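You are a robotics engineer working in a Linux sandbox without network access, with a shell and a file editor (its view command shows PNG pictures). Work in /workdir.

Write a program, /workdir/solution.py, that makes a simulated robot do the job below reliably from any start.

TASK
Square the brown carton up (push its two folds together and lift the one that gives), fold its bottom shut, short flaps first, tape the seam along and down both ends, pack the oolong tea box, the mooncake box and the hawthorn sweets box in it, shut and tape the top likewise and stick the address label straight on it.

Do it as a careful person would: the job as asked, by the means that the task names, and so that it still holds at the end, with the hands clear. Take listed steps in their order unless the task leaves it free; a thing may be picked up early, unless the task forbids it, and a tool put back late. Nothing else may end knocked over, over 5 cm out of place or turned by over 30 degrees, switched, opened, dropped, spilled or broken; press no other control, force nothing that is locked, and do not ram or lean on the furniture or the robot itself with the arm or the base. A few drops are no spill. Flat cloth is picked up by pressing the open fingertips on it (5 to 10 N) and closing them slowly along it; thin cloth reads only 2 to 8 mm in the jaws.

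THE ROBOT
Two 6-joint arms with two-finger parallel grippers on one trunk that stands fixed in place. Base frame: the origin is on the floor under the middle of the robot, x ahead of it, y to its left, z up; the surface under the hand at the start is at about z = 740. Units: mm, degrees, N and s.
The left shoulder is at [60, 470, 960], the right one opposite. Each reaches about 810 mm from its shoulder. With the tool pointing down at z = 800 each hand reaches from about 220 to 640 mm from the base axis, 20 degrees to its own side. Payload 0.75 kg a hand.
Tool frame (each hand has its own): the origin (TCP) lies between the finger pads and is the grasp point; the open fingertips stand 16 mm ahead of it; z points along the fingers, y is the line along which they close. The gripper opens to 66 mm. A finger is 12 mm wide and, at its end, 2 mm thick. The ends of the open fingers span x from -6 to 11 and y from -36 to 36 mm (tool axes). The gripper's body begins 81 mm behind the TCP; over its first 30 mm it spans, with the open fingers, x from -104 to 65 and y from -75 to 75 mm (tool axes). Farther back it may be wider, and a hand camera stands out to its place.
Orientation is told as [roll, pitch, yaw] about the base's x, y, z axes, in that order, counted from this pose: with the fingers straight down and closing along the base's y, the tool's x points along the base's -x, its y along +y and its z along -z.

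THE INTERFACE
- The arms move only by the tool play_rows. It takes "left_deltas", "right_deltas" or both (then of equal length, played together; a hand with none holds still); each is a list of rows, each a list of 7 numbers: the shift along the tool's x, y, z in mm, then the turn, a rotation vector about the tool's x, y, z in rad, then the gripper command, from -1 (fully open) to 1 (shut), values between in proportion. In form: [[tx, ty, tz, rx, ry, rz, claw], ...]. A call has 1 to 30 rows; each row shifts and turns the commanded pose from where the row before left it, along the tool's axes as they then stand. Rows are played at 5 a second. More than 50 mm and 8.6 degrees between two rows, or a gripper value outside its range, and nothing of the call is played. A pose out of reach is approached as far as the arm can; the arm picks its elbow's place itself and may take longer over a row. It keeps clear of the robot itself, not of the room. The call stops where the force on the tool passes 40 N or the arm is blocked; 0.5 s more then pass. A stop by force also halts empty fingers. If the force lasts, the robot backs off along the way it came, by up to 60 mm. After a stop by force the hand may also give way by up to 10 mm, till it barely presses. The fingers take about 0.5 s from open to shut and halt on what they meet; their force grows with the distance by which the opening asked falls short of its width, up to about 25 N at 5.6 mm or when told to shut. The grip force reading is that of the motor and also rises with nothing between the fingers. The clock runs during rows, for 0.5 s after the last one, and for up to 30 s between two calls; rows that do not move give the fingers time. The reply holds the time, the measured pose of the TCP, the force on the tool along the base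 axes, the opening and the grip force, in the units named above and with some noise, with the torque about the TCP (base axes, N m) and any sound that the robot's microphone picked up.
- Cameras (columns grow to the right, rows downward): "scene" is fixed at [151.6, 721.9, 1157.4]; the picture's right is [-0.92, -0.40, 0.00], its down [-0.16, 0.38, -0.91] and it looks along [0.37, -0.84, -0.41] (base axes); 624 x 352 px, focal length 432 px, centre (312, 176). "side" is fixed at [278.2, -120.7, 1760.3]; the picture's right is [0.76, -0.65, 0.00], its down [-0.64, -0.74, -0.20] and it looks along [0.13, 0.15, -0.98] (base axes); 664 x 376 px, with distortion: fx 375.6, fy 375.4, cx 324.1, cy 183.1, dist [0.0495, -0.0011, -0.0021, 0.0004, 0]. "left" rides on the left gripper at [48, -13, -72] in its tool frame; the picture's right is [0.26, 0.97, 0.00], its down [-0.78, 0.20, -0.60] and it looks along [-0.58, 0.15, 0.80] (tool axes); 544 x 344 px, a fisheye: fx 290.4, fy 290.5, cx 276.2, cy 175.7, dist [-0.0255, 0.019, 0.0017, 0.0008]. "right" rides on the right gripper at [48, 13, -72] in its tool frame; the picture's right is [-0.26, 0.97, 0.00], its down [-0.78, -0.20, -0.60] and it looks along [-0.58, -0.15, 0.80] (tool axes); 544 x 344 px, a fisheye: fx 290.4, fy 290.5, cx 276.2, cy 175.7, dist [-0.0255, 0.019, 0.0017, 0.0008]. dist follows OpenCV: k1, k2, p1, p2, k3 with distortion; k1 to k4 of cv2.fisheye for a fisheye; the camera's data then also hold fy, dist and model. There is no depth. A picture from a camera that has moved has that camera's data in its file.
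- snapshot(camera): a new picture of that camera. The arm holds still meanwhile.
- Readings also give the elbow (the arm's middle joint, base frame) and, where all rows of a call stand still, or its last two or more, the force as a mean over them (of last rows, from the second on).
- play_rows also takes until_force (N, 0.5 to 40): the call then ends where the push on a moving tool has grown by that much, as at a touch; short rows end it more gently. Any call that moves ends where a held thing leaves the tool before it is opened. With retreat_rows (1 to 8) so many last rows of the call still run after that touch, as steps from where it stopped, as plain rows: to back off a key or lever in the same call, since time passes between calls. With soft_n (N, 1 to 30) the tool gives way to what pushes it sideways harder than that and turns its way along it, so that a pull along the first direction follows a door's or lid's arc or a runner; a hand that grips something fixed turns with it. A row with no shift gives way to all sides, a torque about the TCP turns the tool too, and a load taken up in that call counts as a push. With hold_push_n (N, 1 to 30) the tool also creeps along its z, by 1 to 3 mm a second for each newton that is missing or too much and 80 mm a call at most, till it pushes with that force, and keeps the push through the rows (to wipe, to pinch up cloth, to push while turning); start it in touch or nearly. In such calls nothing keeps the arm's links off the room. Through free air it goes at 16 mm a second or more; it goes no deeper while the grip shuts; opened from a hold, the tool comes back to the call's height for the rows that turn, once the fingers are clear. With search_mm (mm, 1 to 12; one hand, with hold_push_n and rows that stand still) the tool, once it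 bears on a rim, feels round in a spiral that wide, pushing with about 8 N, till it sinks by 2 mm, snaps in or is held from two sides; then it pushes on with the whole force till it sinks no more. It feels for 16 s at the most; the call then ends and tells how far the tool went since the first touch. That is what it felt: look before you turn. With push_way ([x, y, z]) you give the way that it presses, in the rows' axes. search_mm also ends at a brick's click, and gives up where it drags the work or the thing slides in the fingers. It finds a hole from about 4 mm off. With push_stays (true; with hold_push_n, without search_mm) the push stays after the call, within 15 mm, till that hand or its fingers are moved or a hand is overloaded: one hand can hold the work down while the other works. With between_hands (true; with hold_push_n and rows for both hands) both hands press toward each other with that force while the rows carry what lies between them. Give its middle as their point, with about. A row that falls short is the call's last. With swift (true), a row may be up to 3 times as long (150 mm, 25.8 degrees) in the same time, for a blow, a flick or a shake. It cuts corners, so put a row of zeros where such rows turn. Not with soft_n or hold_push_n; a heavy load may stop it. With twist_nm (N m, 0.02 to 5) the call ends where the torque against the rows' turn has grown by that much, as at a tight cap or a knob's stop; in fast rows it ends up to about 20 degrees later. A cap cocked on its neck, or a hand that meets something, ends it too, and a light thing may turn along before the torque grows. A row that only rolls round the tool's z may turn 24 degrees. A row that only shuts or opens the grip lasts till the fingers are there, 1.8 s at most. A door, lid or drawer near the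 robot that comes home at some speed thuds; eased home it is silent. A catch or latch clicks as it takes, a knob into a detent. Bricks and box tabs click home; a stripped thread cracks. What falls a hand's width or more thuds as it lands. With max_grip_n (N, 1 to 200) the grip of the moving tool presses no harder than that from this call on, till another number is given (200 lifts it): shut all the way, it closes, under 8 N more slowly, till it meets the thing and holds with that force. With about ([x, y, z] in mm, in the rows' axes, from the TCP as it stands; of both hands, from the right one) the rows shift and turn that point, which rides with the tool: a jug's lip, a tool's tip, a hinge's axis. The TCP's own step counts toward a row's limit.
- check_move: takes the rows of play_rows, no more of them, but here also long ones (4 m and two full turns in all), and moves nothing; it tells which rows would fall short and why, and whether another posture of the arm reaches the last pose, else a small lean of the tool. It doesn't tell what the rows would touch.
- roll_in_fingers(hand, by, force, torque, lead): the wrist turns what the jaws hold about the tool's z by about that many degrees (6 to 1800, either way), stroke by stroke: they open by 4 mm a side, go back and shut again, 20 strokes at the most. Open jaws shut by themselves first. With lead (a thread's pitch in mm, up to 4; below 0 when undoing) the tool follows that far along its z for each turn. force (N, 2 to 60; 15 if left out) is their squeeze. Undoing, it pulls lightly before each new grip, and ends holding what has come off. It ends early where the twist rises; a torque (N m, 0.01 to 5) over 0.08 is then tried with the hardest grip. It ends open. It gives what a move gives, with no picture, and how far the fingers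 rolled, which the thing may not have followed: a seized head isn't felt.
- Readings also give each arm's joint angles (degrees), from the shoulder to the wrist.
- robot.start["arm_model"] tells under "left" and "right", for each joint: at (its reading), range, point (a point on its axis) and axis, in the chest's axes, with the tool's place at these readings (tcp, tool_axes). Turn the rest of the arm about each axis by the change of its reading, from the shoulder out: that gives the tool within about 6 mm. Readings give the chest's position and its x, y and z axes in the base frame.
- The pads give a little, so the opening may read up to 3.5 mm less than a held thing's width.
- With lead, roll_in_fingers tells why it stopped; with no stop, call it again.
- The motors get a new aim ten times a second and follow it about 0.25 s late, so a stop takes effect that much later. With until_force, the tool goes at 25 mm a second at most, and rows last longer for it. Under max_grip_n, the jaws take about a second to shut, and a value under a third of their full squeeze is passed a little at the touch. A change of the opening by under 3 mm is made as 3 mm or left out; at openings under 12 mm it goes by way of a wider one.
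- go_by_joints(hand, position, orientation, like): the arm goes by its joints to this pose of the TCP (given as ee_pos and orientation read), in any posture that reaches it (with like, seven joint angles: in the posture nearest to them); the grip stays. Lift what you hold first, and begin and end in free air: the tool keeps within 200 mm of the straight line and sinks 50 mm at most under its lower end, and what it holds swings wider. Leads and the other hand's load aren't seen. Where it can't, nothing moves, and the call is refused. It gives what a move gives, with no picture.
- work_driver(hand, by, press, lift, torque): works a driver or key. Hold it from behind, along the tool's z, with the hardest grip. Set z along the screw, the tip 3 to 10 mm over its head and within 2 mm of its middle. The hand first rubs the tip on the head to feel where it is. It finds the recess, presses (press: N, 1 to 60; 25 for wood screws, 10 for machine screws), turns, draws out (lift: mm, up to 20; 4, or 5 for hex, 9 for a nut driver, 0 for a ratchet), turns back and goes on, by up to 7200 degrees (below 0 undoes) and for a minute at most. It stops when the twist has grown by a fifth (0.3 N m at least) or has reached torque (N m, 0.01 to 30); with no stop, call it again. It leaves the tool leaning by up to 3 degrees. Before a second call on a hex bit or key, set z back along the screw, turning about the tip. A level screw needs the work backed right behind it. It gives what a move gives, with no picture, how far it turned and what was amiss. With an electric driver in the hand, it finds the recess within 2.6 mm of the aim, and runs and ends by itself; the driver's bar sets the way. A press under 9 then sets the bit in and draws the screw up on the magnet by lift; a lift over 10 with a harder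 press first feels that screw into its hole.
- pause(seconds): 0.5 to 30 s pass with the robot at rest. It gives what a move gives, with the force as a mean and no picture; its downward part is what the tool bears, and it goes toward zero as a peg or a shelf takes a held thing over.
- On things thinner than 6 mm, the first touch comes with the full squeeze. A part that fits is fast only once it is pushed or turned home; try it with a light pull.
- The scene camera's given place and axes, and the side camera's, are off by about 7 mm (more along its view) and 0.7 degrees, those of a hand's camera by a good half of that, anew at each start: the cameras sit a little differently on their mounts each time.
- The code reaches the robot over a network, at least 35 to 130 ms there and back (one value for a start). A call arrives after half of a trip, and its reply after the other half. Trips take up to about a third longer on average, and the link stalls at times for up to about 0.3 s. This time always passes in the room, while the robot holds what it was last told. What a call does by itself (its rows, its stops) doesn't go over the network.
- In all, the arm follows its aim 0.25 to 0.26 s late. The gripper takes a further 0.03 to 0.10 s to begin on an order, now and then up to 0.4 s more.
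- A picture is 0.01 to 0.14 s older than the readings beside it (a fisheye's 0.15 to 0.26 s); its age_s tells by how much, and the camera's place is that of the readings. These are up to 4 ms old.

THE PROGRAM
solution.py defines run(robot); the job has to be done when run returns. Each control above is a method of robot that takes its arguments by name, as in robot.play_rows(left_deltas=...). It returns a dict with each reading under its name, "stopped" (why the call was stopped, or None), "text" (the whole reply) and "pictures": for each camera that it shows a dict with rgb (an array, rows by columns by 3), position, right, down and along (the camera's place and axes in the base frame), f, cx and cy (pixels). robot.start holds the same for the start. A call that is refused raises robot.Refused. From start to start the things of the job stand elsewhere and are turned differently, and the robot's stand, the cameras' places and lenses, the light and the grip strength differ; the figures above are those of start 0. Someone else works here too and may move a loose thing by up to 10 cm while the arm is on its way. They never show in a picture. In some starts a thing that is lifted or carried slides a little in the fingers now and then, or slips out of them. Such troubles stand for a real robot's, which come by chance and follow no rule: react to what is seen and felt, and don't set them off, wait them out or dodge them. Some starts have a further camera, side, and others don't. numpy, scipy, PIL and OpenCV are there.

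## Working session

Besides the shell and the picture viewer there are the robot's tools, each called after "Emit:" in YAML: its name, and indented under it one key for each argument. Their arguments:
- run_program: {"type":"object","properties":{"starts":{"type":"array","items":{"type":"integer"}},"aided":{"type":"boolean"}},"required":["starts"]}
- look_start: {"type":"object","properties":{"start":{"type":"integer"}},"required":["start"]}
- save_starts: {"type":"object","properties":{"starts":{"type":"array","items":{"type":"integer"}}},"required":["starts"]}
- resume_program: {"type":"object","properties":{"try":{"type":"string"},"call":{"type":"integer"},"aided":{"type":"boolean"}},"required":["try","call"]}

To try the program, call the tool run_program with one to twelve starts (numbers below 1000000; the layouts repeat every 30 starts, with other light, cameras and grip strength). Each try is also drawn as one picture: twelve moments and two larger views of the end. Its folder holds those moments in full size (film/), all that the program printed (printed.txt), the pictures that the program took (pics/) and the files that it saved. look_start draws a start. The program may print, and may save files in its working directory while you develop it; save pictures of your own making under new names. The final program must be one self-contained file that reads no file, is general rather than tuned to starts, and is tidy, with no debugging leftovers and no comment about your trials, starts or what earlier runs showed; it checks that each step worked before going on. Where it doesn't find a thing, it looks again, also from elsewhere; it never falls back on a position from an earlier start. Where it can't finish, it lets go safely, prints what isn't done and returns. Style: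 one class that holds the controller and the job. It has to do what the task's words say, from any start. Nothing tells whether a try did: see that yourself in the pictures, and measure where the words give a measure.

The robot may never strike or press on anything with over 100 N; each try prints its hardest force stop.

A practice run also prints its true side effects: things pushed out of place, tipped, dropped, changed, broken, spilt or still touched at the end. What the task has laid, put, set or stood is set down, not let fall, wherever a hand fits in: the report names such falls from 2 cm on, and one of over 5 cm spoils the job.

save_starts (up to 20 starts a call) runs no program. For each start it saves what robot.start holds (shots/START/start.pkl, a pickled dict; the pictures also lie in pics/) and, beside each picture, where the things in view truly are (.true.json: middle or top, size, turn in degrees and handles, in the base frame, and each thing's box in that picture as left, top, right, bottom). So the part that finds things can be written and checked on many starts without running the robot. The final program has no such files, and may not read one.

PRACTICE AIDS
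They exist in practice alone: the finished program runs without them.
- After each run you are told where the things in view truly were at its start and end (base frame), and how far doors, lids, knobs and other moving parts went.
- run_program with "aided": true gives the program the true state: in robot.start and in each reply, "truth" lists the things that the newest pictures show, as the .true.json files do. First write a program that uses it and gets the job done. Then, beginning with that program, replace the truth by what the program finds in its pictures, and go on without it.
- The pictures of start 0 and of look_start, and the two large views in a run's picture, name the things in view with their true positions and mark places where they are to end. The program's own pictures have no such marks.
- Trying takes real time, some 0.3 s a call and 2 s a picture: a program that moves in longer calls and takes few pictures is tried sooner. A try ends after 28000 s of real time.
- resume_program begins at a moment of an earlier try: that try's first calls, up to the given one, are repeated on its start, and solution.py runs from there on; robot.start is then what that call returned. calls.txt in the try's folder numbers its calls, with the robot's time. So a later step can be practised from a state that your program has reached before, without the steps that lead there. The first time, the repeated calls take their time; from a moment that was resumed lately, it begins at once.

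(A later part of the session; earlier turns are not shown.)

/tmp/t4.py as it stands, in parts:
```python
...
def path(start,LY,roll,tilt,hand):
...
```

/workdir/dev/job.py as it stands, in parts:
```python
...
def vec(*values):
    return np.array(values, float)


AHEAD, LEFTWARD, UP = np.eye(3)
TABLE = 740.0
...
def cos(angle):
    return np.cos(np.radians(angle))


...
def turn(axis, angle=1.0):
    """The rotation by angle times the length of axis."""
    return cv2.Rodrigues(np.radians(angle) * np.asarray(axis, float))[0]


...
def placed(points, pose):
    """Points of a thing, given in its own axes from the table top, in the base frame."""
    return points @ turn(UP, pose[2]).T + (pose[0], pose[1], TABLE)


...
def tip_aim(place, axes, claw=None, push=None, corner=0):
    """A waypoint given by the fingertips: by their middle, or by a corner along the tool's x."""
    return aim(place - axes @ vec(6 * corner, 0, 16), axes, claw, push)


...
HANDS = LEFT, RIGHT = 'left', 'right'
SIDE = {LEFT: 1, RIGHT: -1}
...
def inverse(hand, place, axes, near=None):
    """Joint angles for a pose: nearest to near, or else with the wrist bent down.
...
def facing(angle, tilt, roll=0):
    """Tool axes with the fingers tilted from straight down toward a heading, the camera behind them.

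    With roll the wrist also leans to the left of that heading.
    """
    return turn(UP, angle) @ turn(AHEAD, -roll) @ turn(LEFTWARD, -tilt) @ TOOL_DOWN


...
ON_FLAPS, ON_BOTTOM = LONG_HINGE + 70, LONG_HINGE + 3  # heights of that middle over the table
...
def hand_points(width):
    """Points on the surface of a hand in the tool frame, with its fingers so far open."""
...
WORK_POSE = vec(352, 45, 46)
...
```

View /workdir/v/s.png

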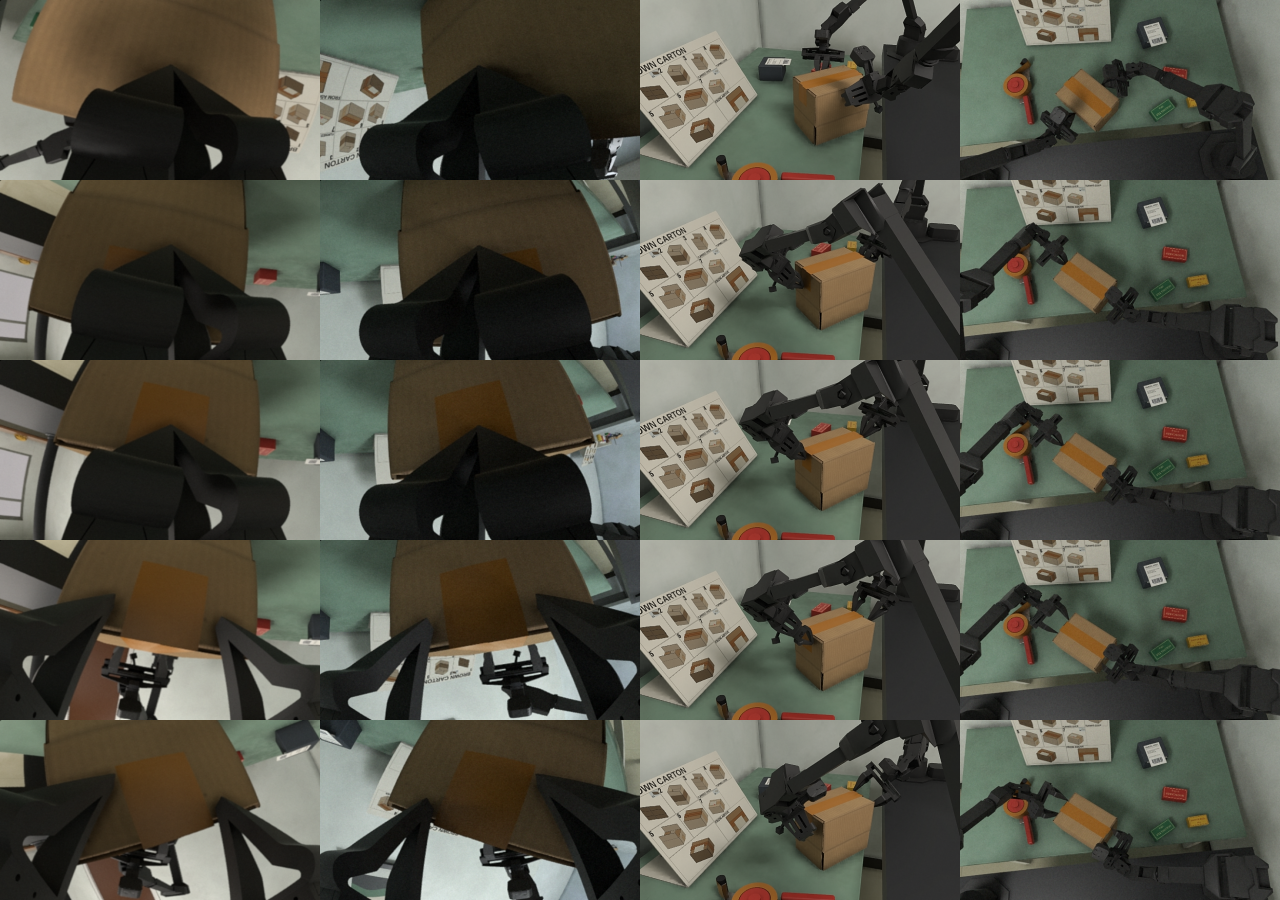

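```bash
cd /workdir; cat > /tmp/t6.py <<'E'
import sys; sys.path.insert(0,'/workdir/dev')
from job import *
np.set_printoptions(precision=0,suppress=True,linewidth=170)
def grip(hand,start,FL,carried,rolled,lift,gap,sense,END=None):
    spot=start+(FL-start)*carried
    if END is not None: spot=spot+(END-FL)*max(0,rolled-90)/90
    height=np.interp(rolled,(0,180),(ON_FLAPS-25,ON_BOTTOM+25))+lift
    if hand==LEFT:
        tilt=np.interp(rolled+60*carried,(0,240),(45,128)); axes=turn(UP,spot[2])@turn(LEFTWARD,sense*rolled)@facing(-90,tilt); gap+=6*abs(cos(tilt))
    else: axes=facing(90+spot[2]/8,52); gap+=4
    return tip_aim(placed(vec(0,SIDE[hand]*(73+gap),height),spot),axes)
def run(start,FL,sense,END=None,pr=False):
    res=[]
    for hand in HANDS:
        Q=[];low=99;over=-99
        for c,r,l,g in [(0,0,100,40),(0,0,0,20),(0,0,0,0),(.5,0,30,0),(1,0,60,0)]+[(1,r,65,0) for r in range(15,181,15)]+[(1,180,0,0),(1,180,0,20),(1,180,130,40)]:
            w=grip(hand,start,FL,c,r,l,g,sense,END); Q.append(inverse(hand,w['place'],w['axes'],Q[-1] if Q else None))
            X=w['place']+hand_points(66 if hand==LEFT else 0)@w['axes'].T; low=min(low,(X[:,2]-TABLE).min(),np.maximum(X[:,0]-192,X[:,2]-TABLE-95).min())
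            if c==0 and l==0 and g==0:
                L=(X-placed(0*UP,start))@turn(UP,start[2]); m=(L[:,2]<185)&(np.arange(len(L))>7); over=(73-np.abs(L[m,1])).max()
        Q=np.array(Q); res.append((round(min(map(joint_margin,Q))),round(np.abs(Q[:,4]).min()),round(low),round(over)))
        if pr: print(Q)
    return res
if __name__=='__main__':
  for sense in(1,-1):
    for FL in (vec(385,20,0),vec(385,20,12),vec(390,20,20)): print(sense,FL,[run(WORK_POSE+d,FL,sense) for d in((0,0,0),(15,15,5),(-15,-15,-5))])
  run(WORK_POSE,vec(385,20,10),int(sys.argv[1]),pr=True)
E
python3 /tmp/t6.py 1
```

```text
1 [385.  20.   0.] [[(-260, 17, 23, -17), (31, 39, 74, -4)], [(-260, 19, 23, -17), (26, 39, 74, 4)], [(-260, 15, 21, -17), (35, 39, 74, -10)]]
1 [385.  20.  12.] [[(-264, 17, 23, -17), (31, 41, 74, -4)], [(-264, 19, 23, -17), (26, 41, 74, 4)], [(-264, 15, 21, -17), (35, 41, 74, -10)]]
1 [390.  20.  20.] [[(-268, 17, 23, -17), (31, 43, 74, -4)], [(-268, 19, 23, -17), (26, 43, 74, 4)], [(-268, 15, 21, -17), (33, 43, 74, -10)]]
-1 [385.  20.   0.] [[(-120, 17, 23, -17), (31, 39, 74, -4)], [(-120, 19, 23, -17), (26, 39, 74, 4)], [(-120, 15, 21, -17), (35, 39, 74, -10)]]
-1 [385.  20.  12.] [[(-112, 17, 23, -17), (31, 41, 74, -4)], [(-112, 19, 23, -17), (26, 41, 74, 4)], [(-112, 15, 21, -17), (35, 41, 74, -10)]]
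-1 [390.  20.  20.] [[(-108, 17, 23, -17), (31, 43, 74, -4)], [(-108, 19, 23, -17), (26, 43, 74, 4)], [(-108, 15, 21, -17), (33, 43, 74, -10)]]
[[  68.   -9.  135.  -56.   20.   72.]
 [  66.   11.  137. -124.   19.  142.]
 [  64.   13.  133. -123.   17.  139.]
 [  48.   12.  135. -208.   24.  198.]
 [  33.   19.  125. -249.   45.  218.]
 [  30.   22.  123. -251.   55.  230.]
 [  29.   27.  122. -248.   64.  240.]
 [  29.   31.  123. -243.   70.  249.]
 [  30.   33.  124. -236.   75.  259.]
 [  32.   34.  127. -228.   77.  269.]
 [  34.   33.  130. -220.   77.  281.]
 [  37.   30.  133. -213.   72.  294.]
 [  40.   26.  134. -208.   64.  308.]
 [  41.   21.  134. -209.   52.  325.]
 [  40.   17.  132. -218.   39.  347.]
 [  39.   15.  127. -241.   31.  382.]
 [  36.   16.  120. -272.   33.  422.]
 [  36.   26.  121. -256.   34.  402.]
 [  34.   25.  124. -256.   36.  400.]
 [  31.    3.  122. -289.   39.  438.]]
[[-34.  30.  85. -59.  54.  94.]
 [-36.  39.  90. -71.  46. 110.]
 [-39.  38.  90. -72.  44. 110.]
 [-37.  31.  97. -72.  44. 109.]
 [-35.  25. 102. -71.  44. 106.]
 [-35.  24. 102. -70.  44. 105.]
 [-35.  24. 102. -70.  44. 106.]
 [-35.  24. 102. -70.  44. 106.]
 [-35.  25. 102. -71.  44. 106.]
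 [-35.  25. 102. -71.  44. 107.]
 [-35.  25. 102. -71.  44. 107.]
 [-35.  25. 102. -71.  43. 107.]
 [-35.  25. 102. -72.  43. 107.]
 [-35.  25. 102. -72.  43. 108.]
 [-35.  26. 102. -72.  43. 108.]
 [-35.  26. 102. -72.  43. 108.]
 [-35.  26. 102. -72.  43. 109.]
 [-35.  34. 103. -83.  41. 122.]
 [-33.  33. 106. -82.  43. 124.]
 [-30.  17. 103. -63.  50. 100.]]
```

```bash
cd /workdir; ls dev dev/src; wc -l dev/src/*.py; cat dev/src/00_base.py dev/src/30_core.py
```

```text
dev:
__pycache__
build.py
camerr.py
design.py
dry.py
dry2.py
dry3.py
ed.py
errfit.py
geo.py
job.py
lay.py
lay2.py
lib.py
mont.py
p.sh
pnp.py
pre.py
reach.py
src
st
st2
t.py
viz.py
wrap.py

dev/src:
00_base.py
10_vision.py
20_things.py
30_core.py
40_table.py
50_carton.py
60_tape.py
70_pack.py
80_label.py
  191 dev/src/00_base.py
  224 dev/src/10_vision.py
   82 dev/src/20_things.py
  308 dev/src/30_core.py
  262 dev/src/40_table.py
  242 dev/src/50_carton.py
  173 dev/src/60_tape.py
   57 dev/src/70_pack.py
   56 dev/src/80_label.py
 1595 total
"""Makes up a brown carton, packs three boxes in it, tapes it shut and labels it.

Lengths are in mm, angles in degrees, forces in N. Places are in the base frame. The pose of a
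thing on the table is (x, y, heading). The pose of a hand is the TCP and a matrix whose columns
are the tool's axes.
"""
import itertools
import re

import cv2
import numpy as np
from scipy.ndimage import distance_transform_edt, gaussian_filter1d, map_coordinates
from scipy.optimize import least_squares
from scipy.spatial.transform import Rotation


# ---------------------------------------------------------------------------------- geometry

def vec(*values):
    return np.array(values, float)


AHEAD, LEFTWARD, UP = np.eye(3)
TABLE = 740.0


def norm(v):
    return np.linalg.norm(v, axis=-1)


def unit(v):
    return v / norm(v)


def cos(angle):
    return np.cos(np.radians(angle))


def sin(angle):
    return np.sin(np.radians(angle))


def wrap(angle, period=360):
    return (angle + period / 2) % period - period / 2


def heading(angle):
    return vec(cos(angle), sin(angle), 0)


def bearing(v):
    return np.degrees(np.arctan2(v[1], v[0]))


def turn(axis, angle=1.0):
    """The rotation by angle times the length of axis."""
    return cv2.Rodrigues(np.radians(angle) * np.asarray(axis, float))[0]


def turn_of(matrix):
    """The rotation vector of a matrix."""
    return np.degrees(Rotation.from_matrix(matrix).as_rotvec())


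def frame(along, closing):
    """Tool axes with the fingers pointing one way and closing as nearly as can be another."""
    z = unit(along)
    y = unit(closing - z * (z @ closing))
    return np.column_stack([np.cross(y, z), y, z])


def placed(points, pose):
    """Points of a thing, given in its own axes from the table top, in the base frame."""
    return points @ turn(UP, pose[2]).T + (pose[0], pose[1], TABLE)


def aim(place=None, axes=None, claw=None, push=None):
    """A waypoint of a hand. What is left out stays as it was; push is the force to exert."""
    given = {'place': place, 'axes': axes, 'claw': claw, 'push': push}
    return {key: value for key, value in given.items() if value is not None}


def tip_aim(place, axes, claw=None, push=None, corner=0):
    """A waypoint given by the fingertips: by their middle, or by a corner along the tool's x."""
    return aim(place - axes @ vec(6 * corner, 0, 16), axes, claw, push)


def opening(width):
    return 1 - width / 33


# -------------------------------------------------------------------------------------- arms
# The six joints of either arm are counted in the left arm's sense.

HANDS = LEFT, RIGHT = 'left', 'right'
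SIDE = {LEFT: 1, RIGHT: -1}
SHOULDER = {LEFT: vec(60, 470, 960), RIGHT: vec(60, -470, 960)}
JOINT_SENSE = {LEFT: np.ones(6), RIGHT: vec(-1, 1, 1, -1, 1, -1)}
UPPER_ARM, FOREARM, HAND_LENGTH, ELBOW_SET = 305.94, 300.0, 200.0, 11.31
JOINT_LOW, JOINT_HIGH = vec(-175, -104, 2, -175, -105, -175), vec(175, 70, 178, 175, 126, 175)
JOINT_STIFFNESS = vec(2.3, 4.6, 4.5, 1.5, 2.5, 1.0)  # N m per degree
JOINT_FRICTION = vec(.18, .85, .42, .2, .25, .28)  # degrees by which a joint trails its command
TOOL_DOWN = np.diag([-1.0, 1.0, -1.0])
OPEN, SHUT = -1.0, 1.0
NO_PUSH = np.zeros(3)


def links(hand, q):
    """The elbow, the wrist, and the frames of the waist, the forearm, the wrist and the tool."""
    waist = turn(UP, -q[0])
    elbow = SHOULDER[hand] + UPPER_ARM * waist @ vec(sin(q[1] + ELBOW_SET), 0, cos(q[1] + ELBOW_SET))
    forearm = waist @ turn(LEFTWARD, q[1] + q[2] - 90) @ turn(AHEAD, -q[3])
    flange = forearm @ turn(LEFTWARD, q[4]) @ turn(AHEAD, -q[5])
    return elbow, elbow + FOREARM * forearm[:, 0], waist, forearm, flange[:, ::-1] * (-1, 1, 1)


def forward(hand, q):
    _, wrist, _, _, axes = links(hand, q)
    return wrist + HAND_LENGTH * axes[:, 2], axes


def inverse(hand, place, axes, near=None):
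    """Joint angles for a pose: nearest to near, or else with the wrist bent down.

    A pose that is too far away gives the outstretched arm, which is outside the joints' range.
    """
    wrist = place - HAND_LENGTH * axes[:, 2] - SHOULDER[hand]
    span = norm(wrist)
    lift = np.degrees(np.arctan2(wrist[2], norm(wrist[:2])) + np.arccos(np.clip(
        (UPPER_ARM ** 2 + span ** 2 - FOREARM ** 2) / (2 * UPPER_ARM * span), -1, 1)))
    bend = np.degrees(np.arccos(np.clip(
        (span ** 2 - UPPER_ARM ** 2 - FOREARM ** 2) / (2 * UPPER_ARM * FOREARM), -1, 1)))
    forearm = turn(UP, bearing(wrist)) @ turn(LEFTWARD, bend - lift)
    m = forearm.T @ (axes * (-1, 1, 1))[:, ::-1]
    q = vec(-bearing(wrist), 90 - lift - ELBOW_SET, bend + ELBOW_SET, -bearing((-m[2, 0], m[1, 0])),
            np.degrees(np.arccos(np.clip(m[0, 0], -1, 1))), -bearing((m[0, 2], m[0, 1])))
    if near is None:
        return q
    flipped = q * (1, 1, 1, 1, -1, 1) + (0, 0, 0, 180, 0, 180)
    return near + min(wrap(q - near), wrap(flipped - near), key=lambda step: np.abs(step).sum())


def joint_margin(q):
    """How far a posture is from the joints' limits and from the outstretched arm."""
    return min((q - JOINT_LOW).min(), (JOINT_HIGH - q).min(), q[2] - ELBOW_SET - 12)


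def jacobian(hand, q, point):
    """The shift of a point of the tool frame (m per radian) by each joint, one row a joint."""
    elbow, wrist, waist, forearm, axes = links(hand, q)
    pivots = np.array([SHOULDER[hand], SHOULDER[hand], elbow, wrist, wrist, wrist])
    ways = np.array([-UP, waist[:, 1], waist[:, 1], -forearm[:, 0], forearm[:, 1], -axes[:, 2]])
    return np.cross(ways, wrist + axes @ (point + (0, 0, HAND_LENGTH)) - pivots) / 1000


def reaches(hand, waypoint, margin=4):
    """Whether a waypoint lies within the joints' range, away from the straight wrist."""
    q = inverse(hand, waypoint['place'], waypoint['axes'])
    return joint_margin(q) > margin and q[4] > 8


def facing(angle, tilt, roll=0):
    """Tool axes with the fingers tilted from straight down toward a heading, the camera behind them.

    With roll the wrist also leans to the left of that heading.
    """
    return turn(UP, angle) @ turn(AHEAD, -roll) @ turn(LEFTWARD, -tilt) @ TOOL_DOWN


def sag(hand, q):
    """The degrees by which the arm's own weight bends its joints."""
    elbow, wrist = links(hand, q)[:2]
    outward = heading(-q[0])
    return vec(0, (elbow + 2 * wrist - 3 * SHOULDER[hand]) @ outward / 920, (wrist - elbow) @ outward / 750, 0, 0, 0)


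def camera_mount(hand):
    """The place and the axes (right, down, along) of a hand's camera in the tool frame."""
    axes = turn(UP, -15 * SIDE[hand]) @ turn(LEFTWARD, -36.5) @ turn(UP, 90)
    return vec(48, -13 * SIDE[hand], -72), axes


def viewing(hand, eye, target, downward):
    """The waypoint that has the hand's camera at eye, with the target above the fingers."""
    offset, mount = camera_mount(hand)
    along = unit(target - eye)
    right = unit(np.cross(downward, along))
    axes = np.column_stack([right, np.cross(along, right), along]) @ turn(AHEAD, -12) @ mount.T
    return aim(eye - axes @ offset, axes)


# ----------------------------------------------------------------------------------- the job

FINGERTIPS = vec(0, 0, 16)
FAST, BRISK, SLOW, CREEP = 200, 120, 70, 40  # mm/s
# Pairs of waypoints for looking: at the carton, at each hand's side of the table, and from elsewhere.
REST, OVERVIEW, *ELSEWHERE = (
    {hand: viewing(hand, vec(x, y * SIDE[hand], z), vec(at_x, at_y * SIDE[hand], at_z), UP) for hand in HANDS}
    for x, y, z, at_x, at_y, at_z in [(300, 320, 1110, 390, 0, 820), (290, 320, 1140, 440, 310, 740),
                                      (460, 240, 1150, 420, 60, 780), (260, 170, 1150, 420, 120, 780),
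                                      (420, 460, 1150, 440, 250, 760)])
HOVER = 110
BOX_GRIP, GUN_WEIGHT, TOP_PRESS, END_PRESS = 10, 5, 12, 13
TAPE_DROP, HOLD_AT = 66, 58
PACKING_TILT, PACKING_ROLL = 4, 9
SHELF_FRONT, SHELF_HEIGHT = 192, 95
PARKING = {LEFT: vec(420, 300), RIGHT: vec(380, -330)}
SQUARING_POSE = vec(420, 45, -90)
LYING_POSE = vec(390, 50, 80)
STANDING_POSE = vec(370, 70, 80)
WORK_POSE = vec(352, 45, 46)
PACKING_POSE = {LEFT: vec(370, 50, 60), RIGHT: vec(365, -35, 55)}
LABEL_ASIDE = -12
LABEL_POSTURE = vec(-40, 20, 120, -45, -55, 115)
# Where the hand cameras look at the flat carton from (y to the hand's own side), and their roll.
SURVEY = {LEFT: [(350, 450, 1090, 120), (470, 480, 1000, 30), (300, 230, 1040, 30),
                 (260, 290, 1060, -50), (540, 240, 1060, -80), (350, 420, 1050, -130)],
          RIGHT: [(300, 470, 1090, 80), (530, 320, 970, 60), (270, 220, 1110, 70),
                  (300, 130, 1050, -90), (510, 90, 1080, -90), (320, 440, 1100, -110)]}


class Packer:
    """The controller of both arms, and the job."""

    def __init__(self, robot):
        self.robot = robot
        self.reading = robot.start
        self.fixed_cameras = [name for name in robot.start['pictures'] if name not in HANDS]
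        self.table_tone = {}
        self.mount_error = {name: np.zeros(6) for name in robot.start['pictures']}
        self.joint_error = {hand: np.zeros(6) for hand in HANDS}
        self.goal = {hand: aim(claw=OPEN) for hand in HANDS}
        self.command, self.slack, self.trim = {}, {}, {}
        self.contact = {hand: FINGERTIPS for hand in HANDS}
        self.adrift = set()
        self.table_top = self.furniture = self.gun_home = None
        self.things, self.packed, self.rips = {}, {}, 0
        self.level = self.gun_grip = self.stop_reason = None
        for hand in HANDS:
            self.stay(hand)

    # ------------------------------------------------------------------------------- moving

    def read_joints(self, hand):
        axes = Rotation.from_euler('xyz', self.reading[hand + '_orientation'], degrees=True).as_matrix()
        near = np.delete(self.reading[hand + '_joint angles'], 2) * JOINT_SENSE[hand]
        return inverse(hand, vec(*self.reading[hand + '_ee_pos']), axes @ TOOL_DOWN, near)

    def joints(self, hand):
        return self.read_joints(hand) + self.joint_error[hand]

    def pose(self, hand):
        return forward(hand, self.joints(hand))

    def lag(self, hand):
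        """How far the hand is from where it was sent."""
        return self.pose(hand)[0] - self.goal[hand]['place']

    def width(self, hand):
        return self.reading[hand + '_width']

    def stay(self, hand):
        """Takes the place where the hand has come to rest as its goal."""
        self.goal[hand] = {**self.goal[hand], **aim(*self.pose(hand), push=NO_PUSH), 'q': self.joints(hand)}
        self.command[hand] = forward(hand, self.read_joints(hand))
        self.slack[hand], self.trim[hand] = np.zeros(6), np.zeros(6)
        self.adrift.add(hand)

    def row_to(self, hand, goal):
        """The row that leads to a goal, allowing for the joints' errors, friction and softness."""
        q = goal['q']
        self.slack[hand] = np.clip(self.slack[hand] + 3 * (q - self.goal[hand]['q']), -JOINT_FRICTION, JOINT_FRICTION)
        torque = jacobian(hand, q, self.contact[hand]) @ goal['push']
        if hand == LEFT and self.gun_grip is not None:
            torque += jacobian(hand, q, self.gun_grip[0]) @ UP * GUN_WEIGHT
        bend = torque / JOINT_STIFFNESS - sag(hand, q)
        place, axes = forward(hand, q - self.joint_error[hand] + self.slack[hand] + self.trim[hand] + bend)
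        old_place, old_axes = self.command[hand]
        step = np.r_[(place - old_place) @ old_axes, turn_of(old_axes.T @ axes)]
        step /= max(1, norm(step[:3]) / 49, norm(step[3:]) / 8.4)
        self.goal[hand], self.command[hand] = goal, (old_place + old_axes @ step[:3], old_axes @ turn(step[3:]))
        return [*step[:3].tolist(), *np.radians(step[3:]).tolist(), float(goal['claw'])]

    def move(self, paths, speed=BRISK, rest=0, **options):
        """Plays {hand: waypoints} in straight lines, then rest still rows. False if it was stopped."""
        goals = {hand: [self.goal[hand]] for hand in paths}
        for waypoints in zip(*paths.values()):
            legs = {hand: (goals[hand][-1], {**goals[hand][-1], **point}) for hand, point in zip(paths, waypoints)}
            count = int(np.ceil(max(max(norm(b['place'] - a['place']) * 5 / min(speed, 170),
                                        norm(turn_of(b['axes'] @ a['axes'].T)) / min(7, speed / 16),
                                        norm(b['push'] - a['push']) / 3, 1) for a, b in legs.values())))
            for hand, (a, b) in legs.items():
                swing = turn_of(b['axes'] @ a['axes'].T)
                for part in np.arange(1, count + 1) / count:
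                    place, push = (a[key] + part * (b[key] - a[key]) for key in ('place', 'push'))
                    axes = turn(swing, part) @ a['axes']
                    q = inverse(hand, place, axes, goals[hand][-1]['q'])
                    if joint_margin(q) < 0:
                        raise RuntimeError(f'the {hand} hand does not reach {place.round()}')
                    goals[hand].append({**aim(place, axes, b['claw'], push), 'q': q})
        goals = {hand: path[1:] + path[-1:] * rest for hand, path in goals.items()}
        for first in range(0, len(next(iter(goals.values()))), 30):
            rows = {hand + '_deltas': [self.row_to(hand, goal) for goal in path[first:first + 30]]
                    for hand, path in goals.items()}
            self.reading = self.robot.play_rows(**rows, **options)
            self.rips += len(re.findall(r'\brip\b', self.reading['text']))
            if self.reading['stopped']:
                self.take_stop(paths)
                return False
        return True

    def take_stop(self, moving):
        """A stop leaves both hands where they are. One that was only holding something down presses again."""
        reason = self.reading['stopped']
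        holding = {hand: [goal] for hand, goal in self.goal.items()
                   if hand not in moving and hand + ' hand' not in reason and goal['push'].any()}
        for hand in HANDS:
            self.stay(hand)
        if holding:
            self.move(holding, CREEP)
        self.stop_reason = reason

    def go(self, paths, speed=BRISK, rest=0, **options):
        """As move, on a way where nothing ought to stop the hands."""
        if not self.move(paths, speed, rest, **options):
            raise RuntimeError(f'the arm was stopped ({self.stop_reason})')

    def shifted(self, hand, shift, **changes):
        return aim(self.goal[hand]['place'] + shift, **changes)

    def settle(self, *hands, within=1.2):
        """Trims the commands till hands in free air are at their goals."""
        for _ in range(3):
            off = [hand for hand in hands if norm(self.lag(hand)) > within]
            if not off:
                return
            for hand in off:
                error = np.clip(self.goal[hand]['q'] - self.joints(hand), -1.5, 1.5)
                self.trim[hand] = self.trim[hand] + error
                self.slack[hand] = np.where(np.abs(error) > .07, np.sign(error) * JOINT_FRICTION, self.slack[hand])
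            self.go({hand: [aim()] for hand in off}, rest=1)

    def bear(self, pushes, depth=25):
        """Creeps hands on till they exert these forces: {hand: force}. False if they sink past a depth."""
        def sunk(since):
            return max((self.pose(hand)[0] - since[hand]) @ unit(push) for hand, push in pushes.items())

        start = {hand: self.pose(hand)[0] for hand in pushes}
        while sunk(start) < depth:
            before = {hand: self.pose(hand)[0] for hand in pushes}
            self.move({hand: [self.shifted(hand, unit(push) * (self.lag(hand) @ unit(push)), push=push)]
                       for hand, push in pushes.items()}, CREEP, rest=1)
            if sunk(before) < .7:
                return True
        return False

    def by_joints(self, hand, q):
        """Lets the robot take a hand to a posture, which also makes its command known exactly."""
        read = q - self.joint_error[hand]
        place, axes = forward(hand, read)
        angles = Rotation.from_matrix(axes @ TOOL_DOWN).as_euler('xyz', degrees=True)
        self.reading = self.robot.go_by_joints(hand=hand, position=place.tolist(), orientation=angles.tolist(),
                                               like=np.insert(read * JOINT_SENSE[hand], 2, 0).tolist())
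        if self.reading['stopped']:
            self.take_stop((hand,))
            raise RuntimeError(f'the arm was stopped ({self.stop_reason})')
        self.stay(hand)
        self.goal[hand].update(aim(*forward(hand, q)), q=q)
        self.command[hand] = place, axes
        self.adrift.discard(hand)

    def travel(self, targets, rest=0):
        """Swings hands by their joints from one pose in free air to another: {hand: waypoint}."""
        ends = {}
        for hand, target in targets.items():
            ends[hand] = inverse(hand, target['place'], target['axes'])
            if self.goal[hand]['q'][4] < 0:
                self.by_joints(hand, ends[hand])
            elif hand in self.adrift or norm(self.lag(hand)) > 15:
                self.by_joints(hand, self.goal[hand]['q'])
            self.trim[hand] = np.zeros(6)
        for count in itertools.count(1):
            paths = {hand: [forward(hand, q) for q in np.linspace(self.goal[hand]['q'], end, count + 1)]
                     for hand, end in ends.items()}
            if all(norm(b[0] - a[0]) < 34 and np.trace(a[1].T @ b[1]) > 1 + 2 * cos(7)
                   for path in paths.values() for a, b in zip(path, path[1:])):
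                break
        self.go({hand: [{**targets[hand], **aim(*pose)} for pose in path[1:]] for hand, path in paths.items()},
                FAST, rest)

    def retire(self, *hands):
        """Takes hands from free air to their resting places, where they look at the carton."""
        self.travel({hand: {**REST[hand], 'claw': OPEN, 'push': NO_PUSH} for hand in hands}, rest=2)

    def wait(self, seconds):
        self.reading = self.robot.pause(seconds=seconds)

    # ------------------------------------------------------------------------------- seeing

    def look(self, *cameras):
        """New views from these cameras."""
        views = []
        for name in cameras:
            view = dict(self.robot.snapshot(camera=name)['pictures'][name], camera=name)
            view['told'] = vec(*view['position']), np.column_stack([view['right'], view['down'], view['along']])
            if name in HANDS:
                view['q'] = self.read_joints(name)
                place, axes = forward(name, view['q'])
                view['told'] = (view['told'][0] - place) @ axes, axes.T @ view['told'][1]
            self.place_camera(view)
            self.table_tone[name] = sort_colours(view, self.table_tone.get(name))
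            views.append(view)
        return views

    def place_camera(self, view):
        """Puts a view's camera where the calibration says that it truly is."""
        name = view['camera']
        error = self.mount_error[name]
        view['eye'], view['axes'] = view['told'][0] + error[3:], turn(error[:3]) @ view['told'][1]
        if name in HANDS:
            place, axes = forward(name, view['q'] + self.joint_error[name])
            view['eye'], view['axes'] = place + axes @ view['eye'], axes @ view['axes']

    def find_flat(self, views):
        """The flat carton. The slots between its upper flaps tell its ends apart."""
        pose, score = search([(FLAT, share(views, 8, CARTON_COLOURS))], range(0, 180, 4))
        if score < .5:
            return None
        pose, _ = fit(lambda v: placed(FLAT, v), pose, (20, 20, 8), views, CARTON_COLOURS)
        darkness = []
        for end in (-1, 1):
            strip = placed(corners(np.arange(10, 51, 2) * end, np.r_[-110:-60:5, 65:115:5], (9,)), pose)
            dips = []
            for view in views:
                pixels = project(view, strip)
                light = lookup(view['light'][..., 0], pixels, np.nan, order=1).reshape(21, 2, -1).mean(2)
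                card = np.isin(lookup(view['colour'], pixels, DARK), CARTON_COLOURS).reshape(21, 2, -1).mean((0, 2))
                dips += list((1 - light.min(0) / np.median(light, 0))[card > .75])
            darkness.append(np.nanmean([0, *dips]))
        if darkness[1] > darkness[0]:
            pose[2] += 180
        pose, support = fit(lambda v: placed(FLAT, v), pose, (20, 20, 8), views, CARTON_COLOURS, (5, 3))
        return (FLAT, vec(*pose[:2], wrap(pose[2] + 90) - 90)) if support > .2 else None

    def look_from(self, post, hands=HANDS):
        """Takes hands from free air to a post, open, and returns views from them and the fixed cameras."""
        self.travel({hand: {**post[hand], 'claw': OPEN, 'push': NO_PUSH} for hand in hands}, rest=2)
        return self.look(*hands, *self.fixed_cameras)

    def insist(self, finder, name, hands=HANDS):
        """What a finder makes of new views. If it finds nothing, the hands look from elsewhere."""
        for post in [REST, OVERVIEW][::1 if name == 'carton' else -1] + ELSEWHERE:
            found = finder(self.look_from(post, hands))
            if found is not None:
                return found
        raise RuntimeError(f'the {name} is not to be seen')

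    def calibrate(self):
        """Finds the errors of the joints and the cameras from views of the flat carton.

        Returns the views.
        """
        for _ in range(3):
            _, rough = self.insist(self.find_flat, 'carton')
            target = vec(np.clip(rough[0], 370, 480), np.clip(rough[1], 30, 170), TABLE)
            views = []
            for stations in zip(*SURVEY.values()):
                targets = {}
                for hand, (x, y, z, roll) in zip(SURVEY, stations):
                    eye = vec(x, y * SIDE[hand], z)
                    targets[hand] = viewing(hand, eye, target, turn(unit(target - eye), roll * SIDE[hand]) @ AHEAD)
                self.travel(targets, rest=2)
                views += self.look(*HANDS)
            views += self.look_from(OVERVIEW) + self.look_from(REST)
            if self.adjust(views, rough):
                return views
        raise RuntimeError('the cameras do not agree with one another')

    def adjust(self, views, rough):
        """Fits the errors to views of the flat carton. True if they explain them."""
        names = list(self.mount_error)
        before = dict(self.joint_error)
        spreads = [vec(20, 20, 5), vec(1.2, .5, .5, 3, .8, 2), vec(1.2, .5, .5, 3, .8, 2)]
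        spreads += [vec(.5, .5, .5, 3, 3, 3) * (1 if name in HANDS else 2) for name in names]

        def shape_of(values):
            errors = values[3:].reshape(-1, 6)
            self.joint_error, self.mount_error = dict(zip(HANDS, errors)), dict(zip(names, errors[2:]))
            for view in views:
                self.place_camera(view)
            return placed(FLAT, values[:3])

        spread = np.concatenate(spreads)
        _, support = fit(shape_of, np.r_[rough, 0 * spread[3:]], spread, views, CARTON_COLOURS, (40, 24, 12, 6, 3, 3))
        for hand in HANDS:
            q = self.goal[hand]['q'] + self.joint_error[hand] - before[hand]
            self.goal[hand] = {**self.goal[hand], **aim(*forward(hand, q)), 'q': q}
        return support > .7
```

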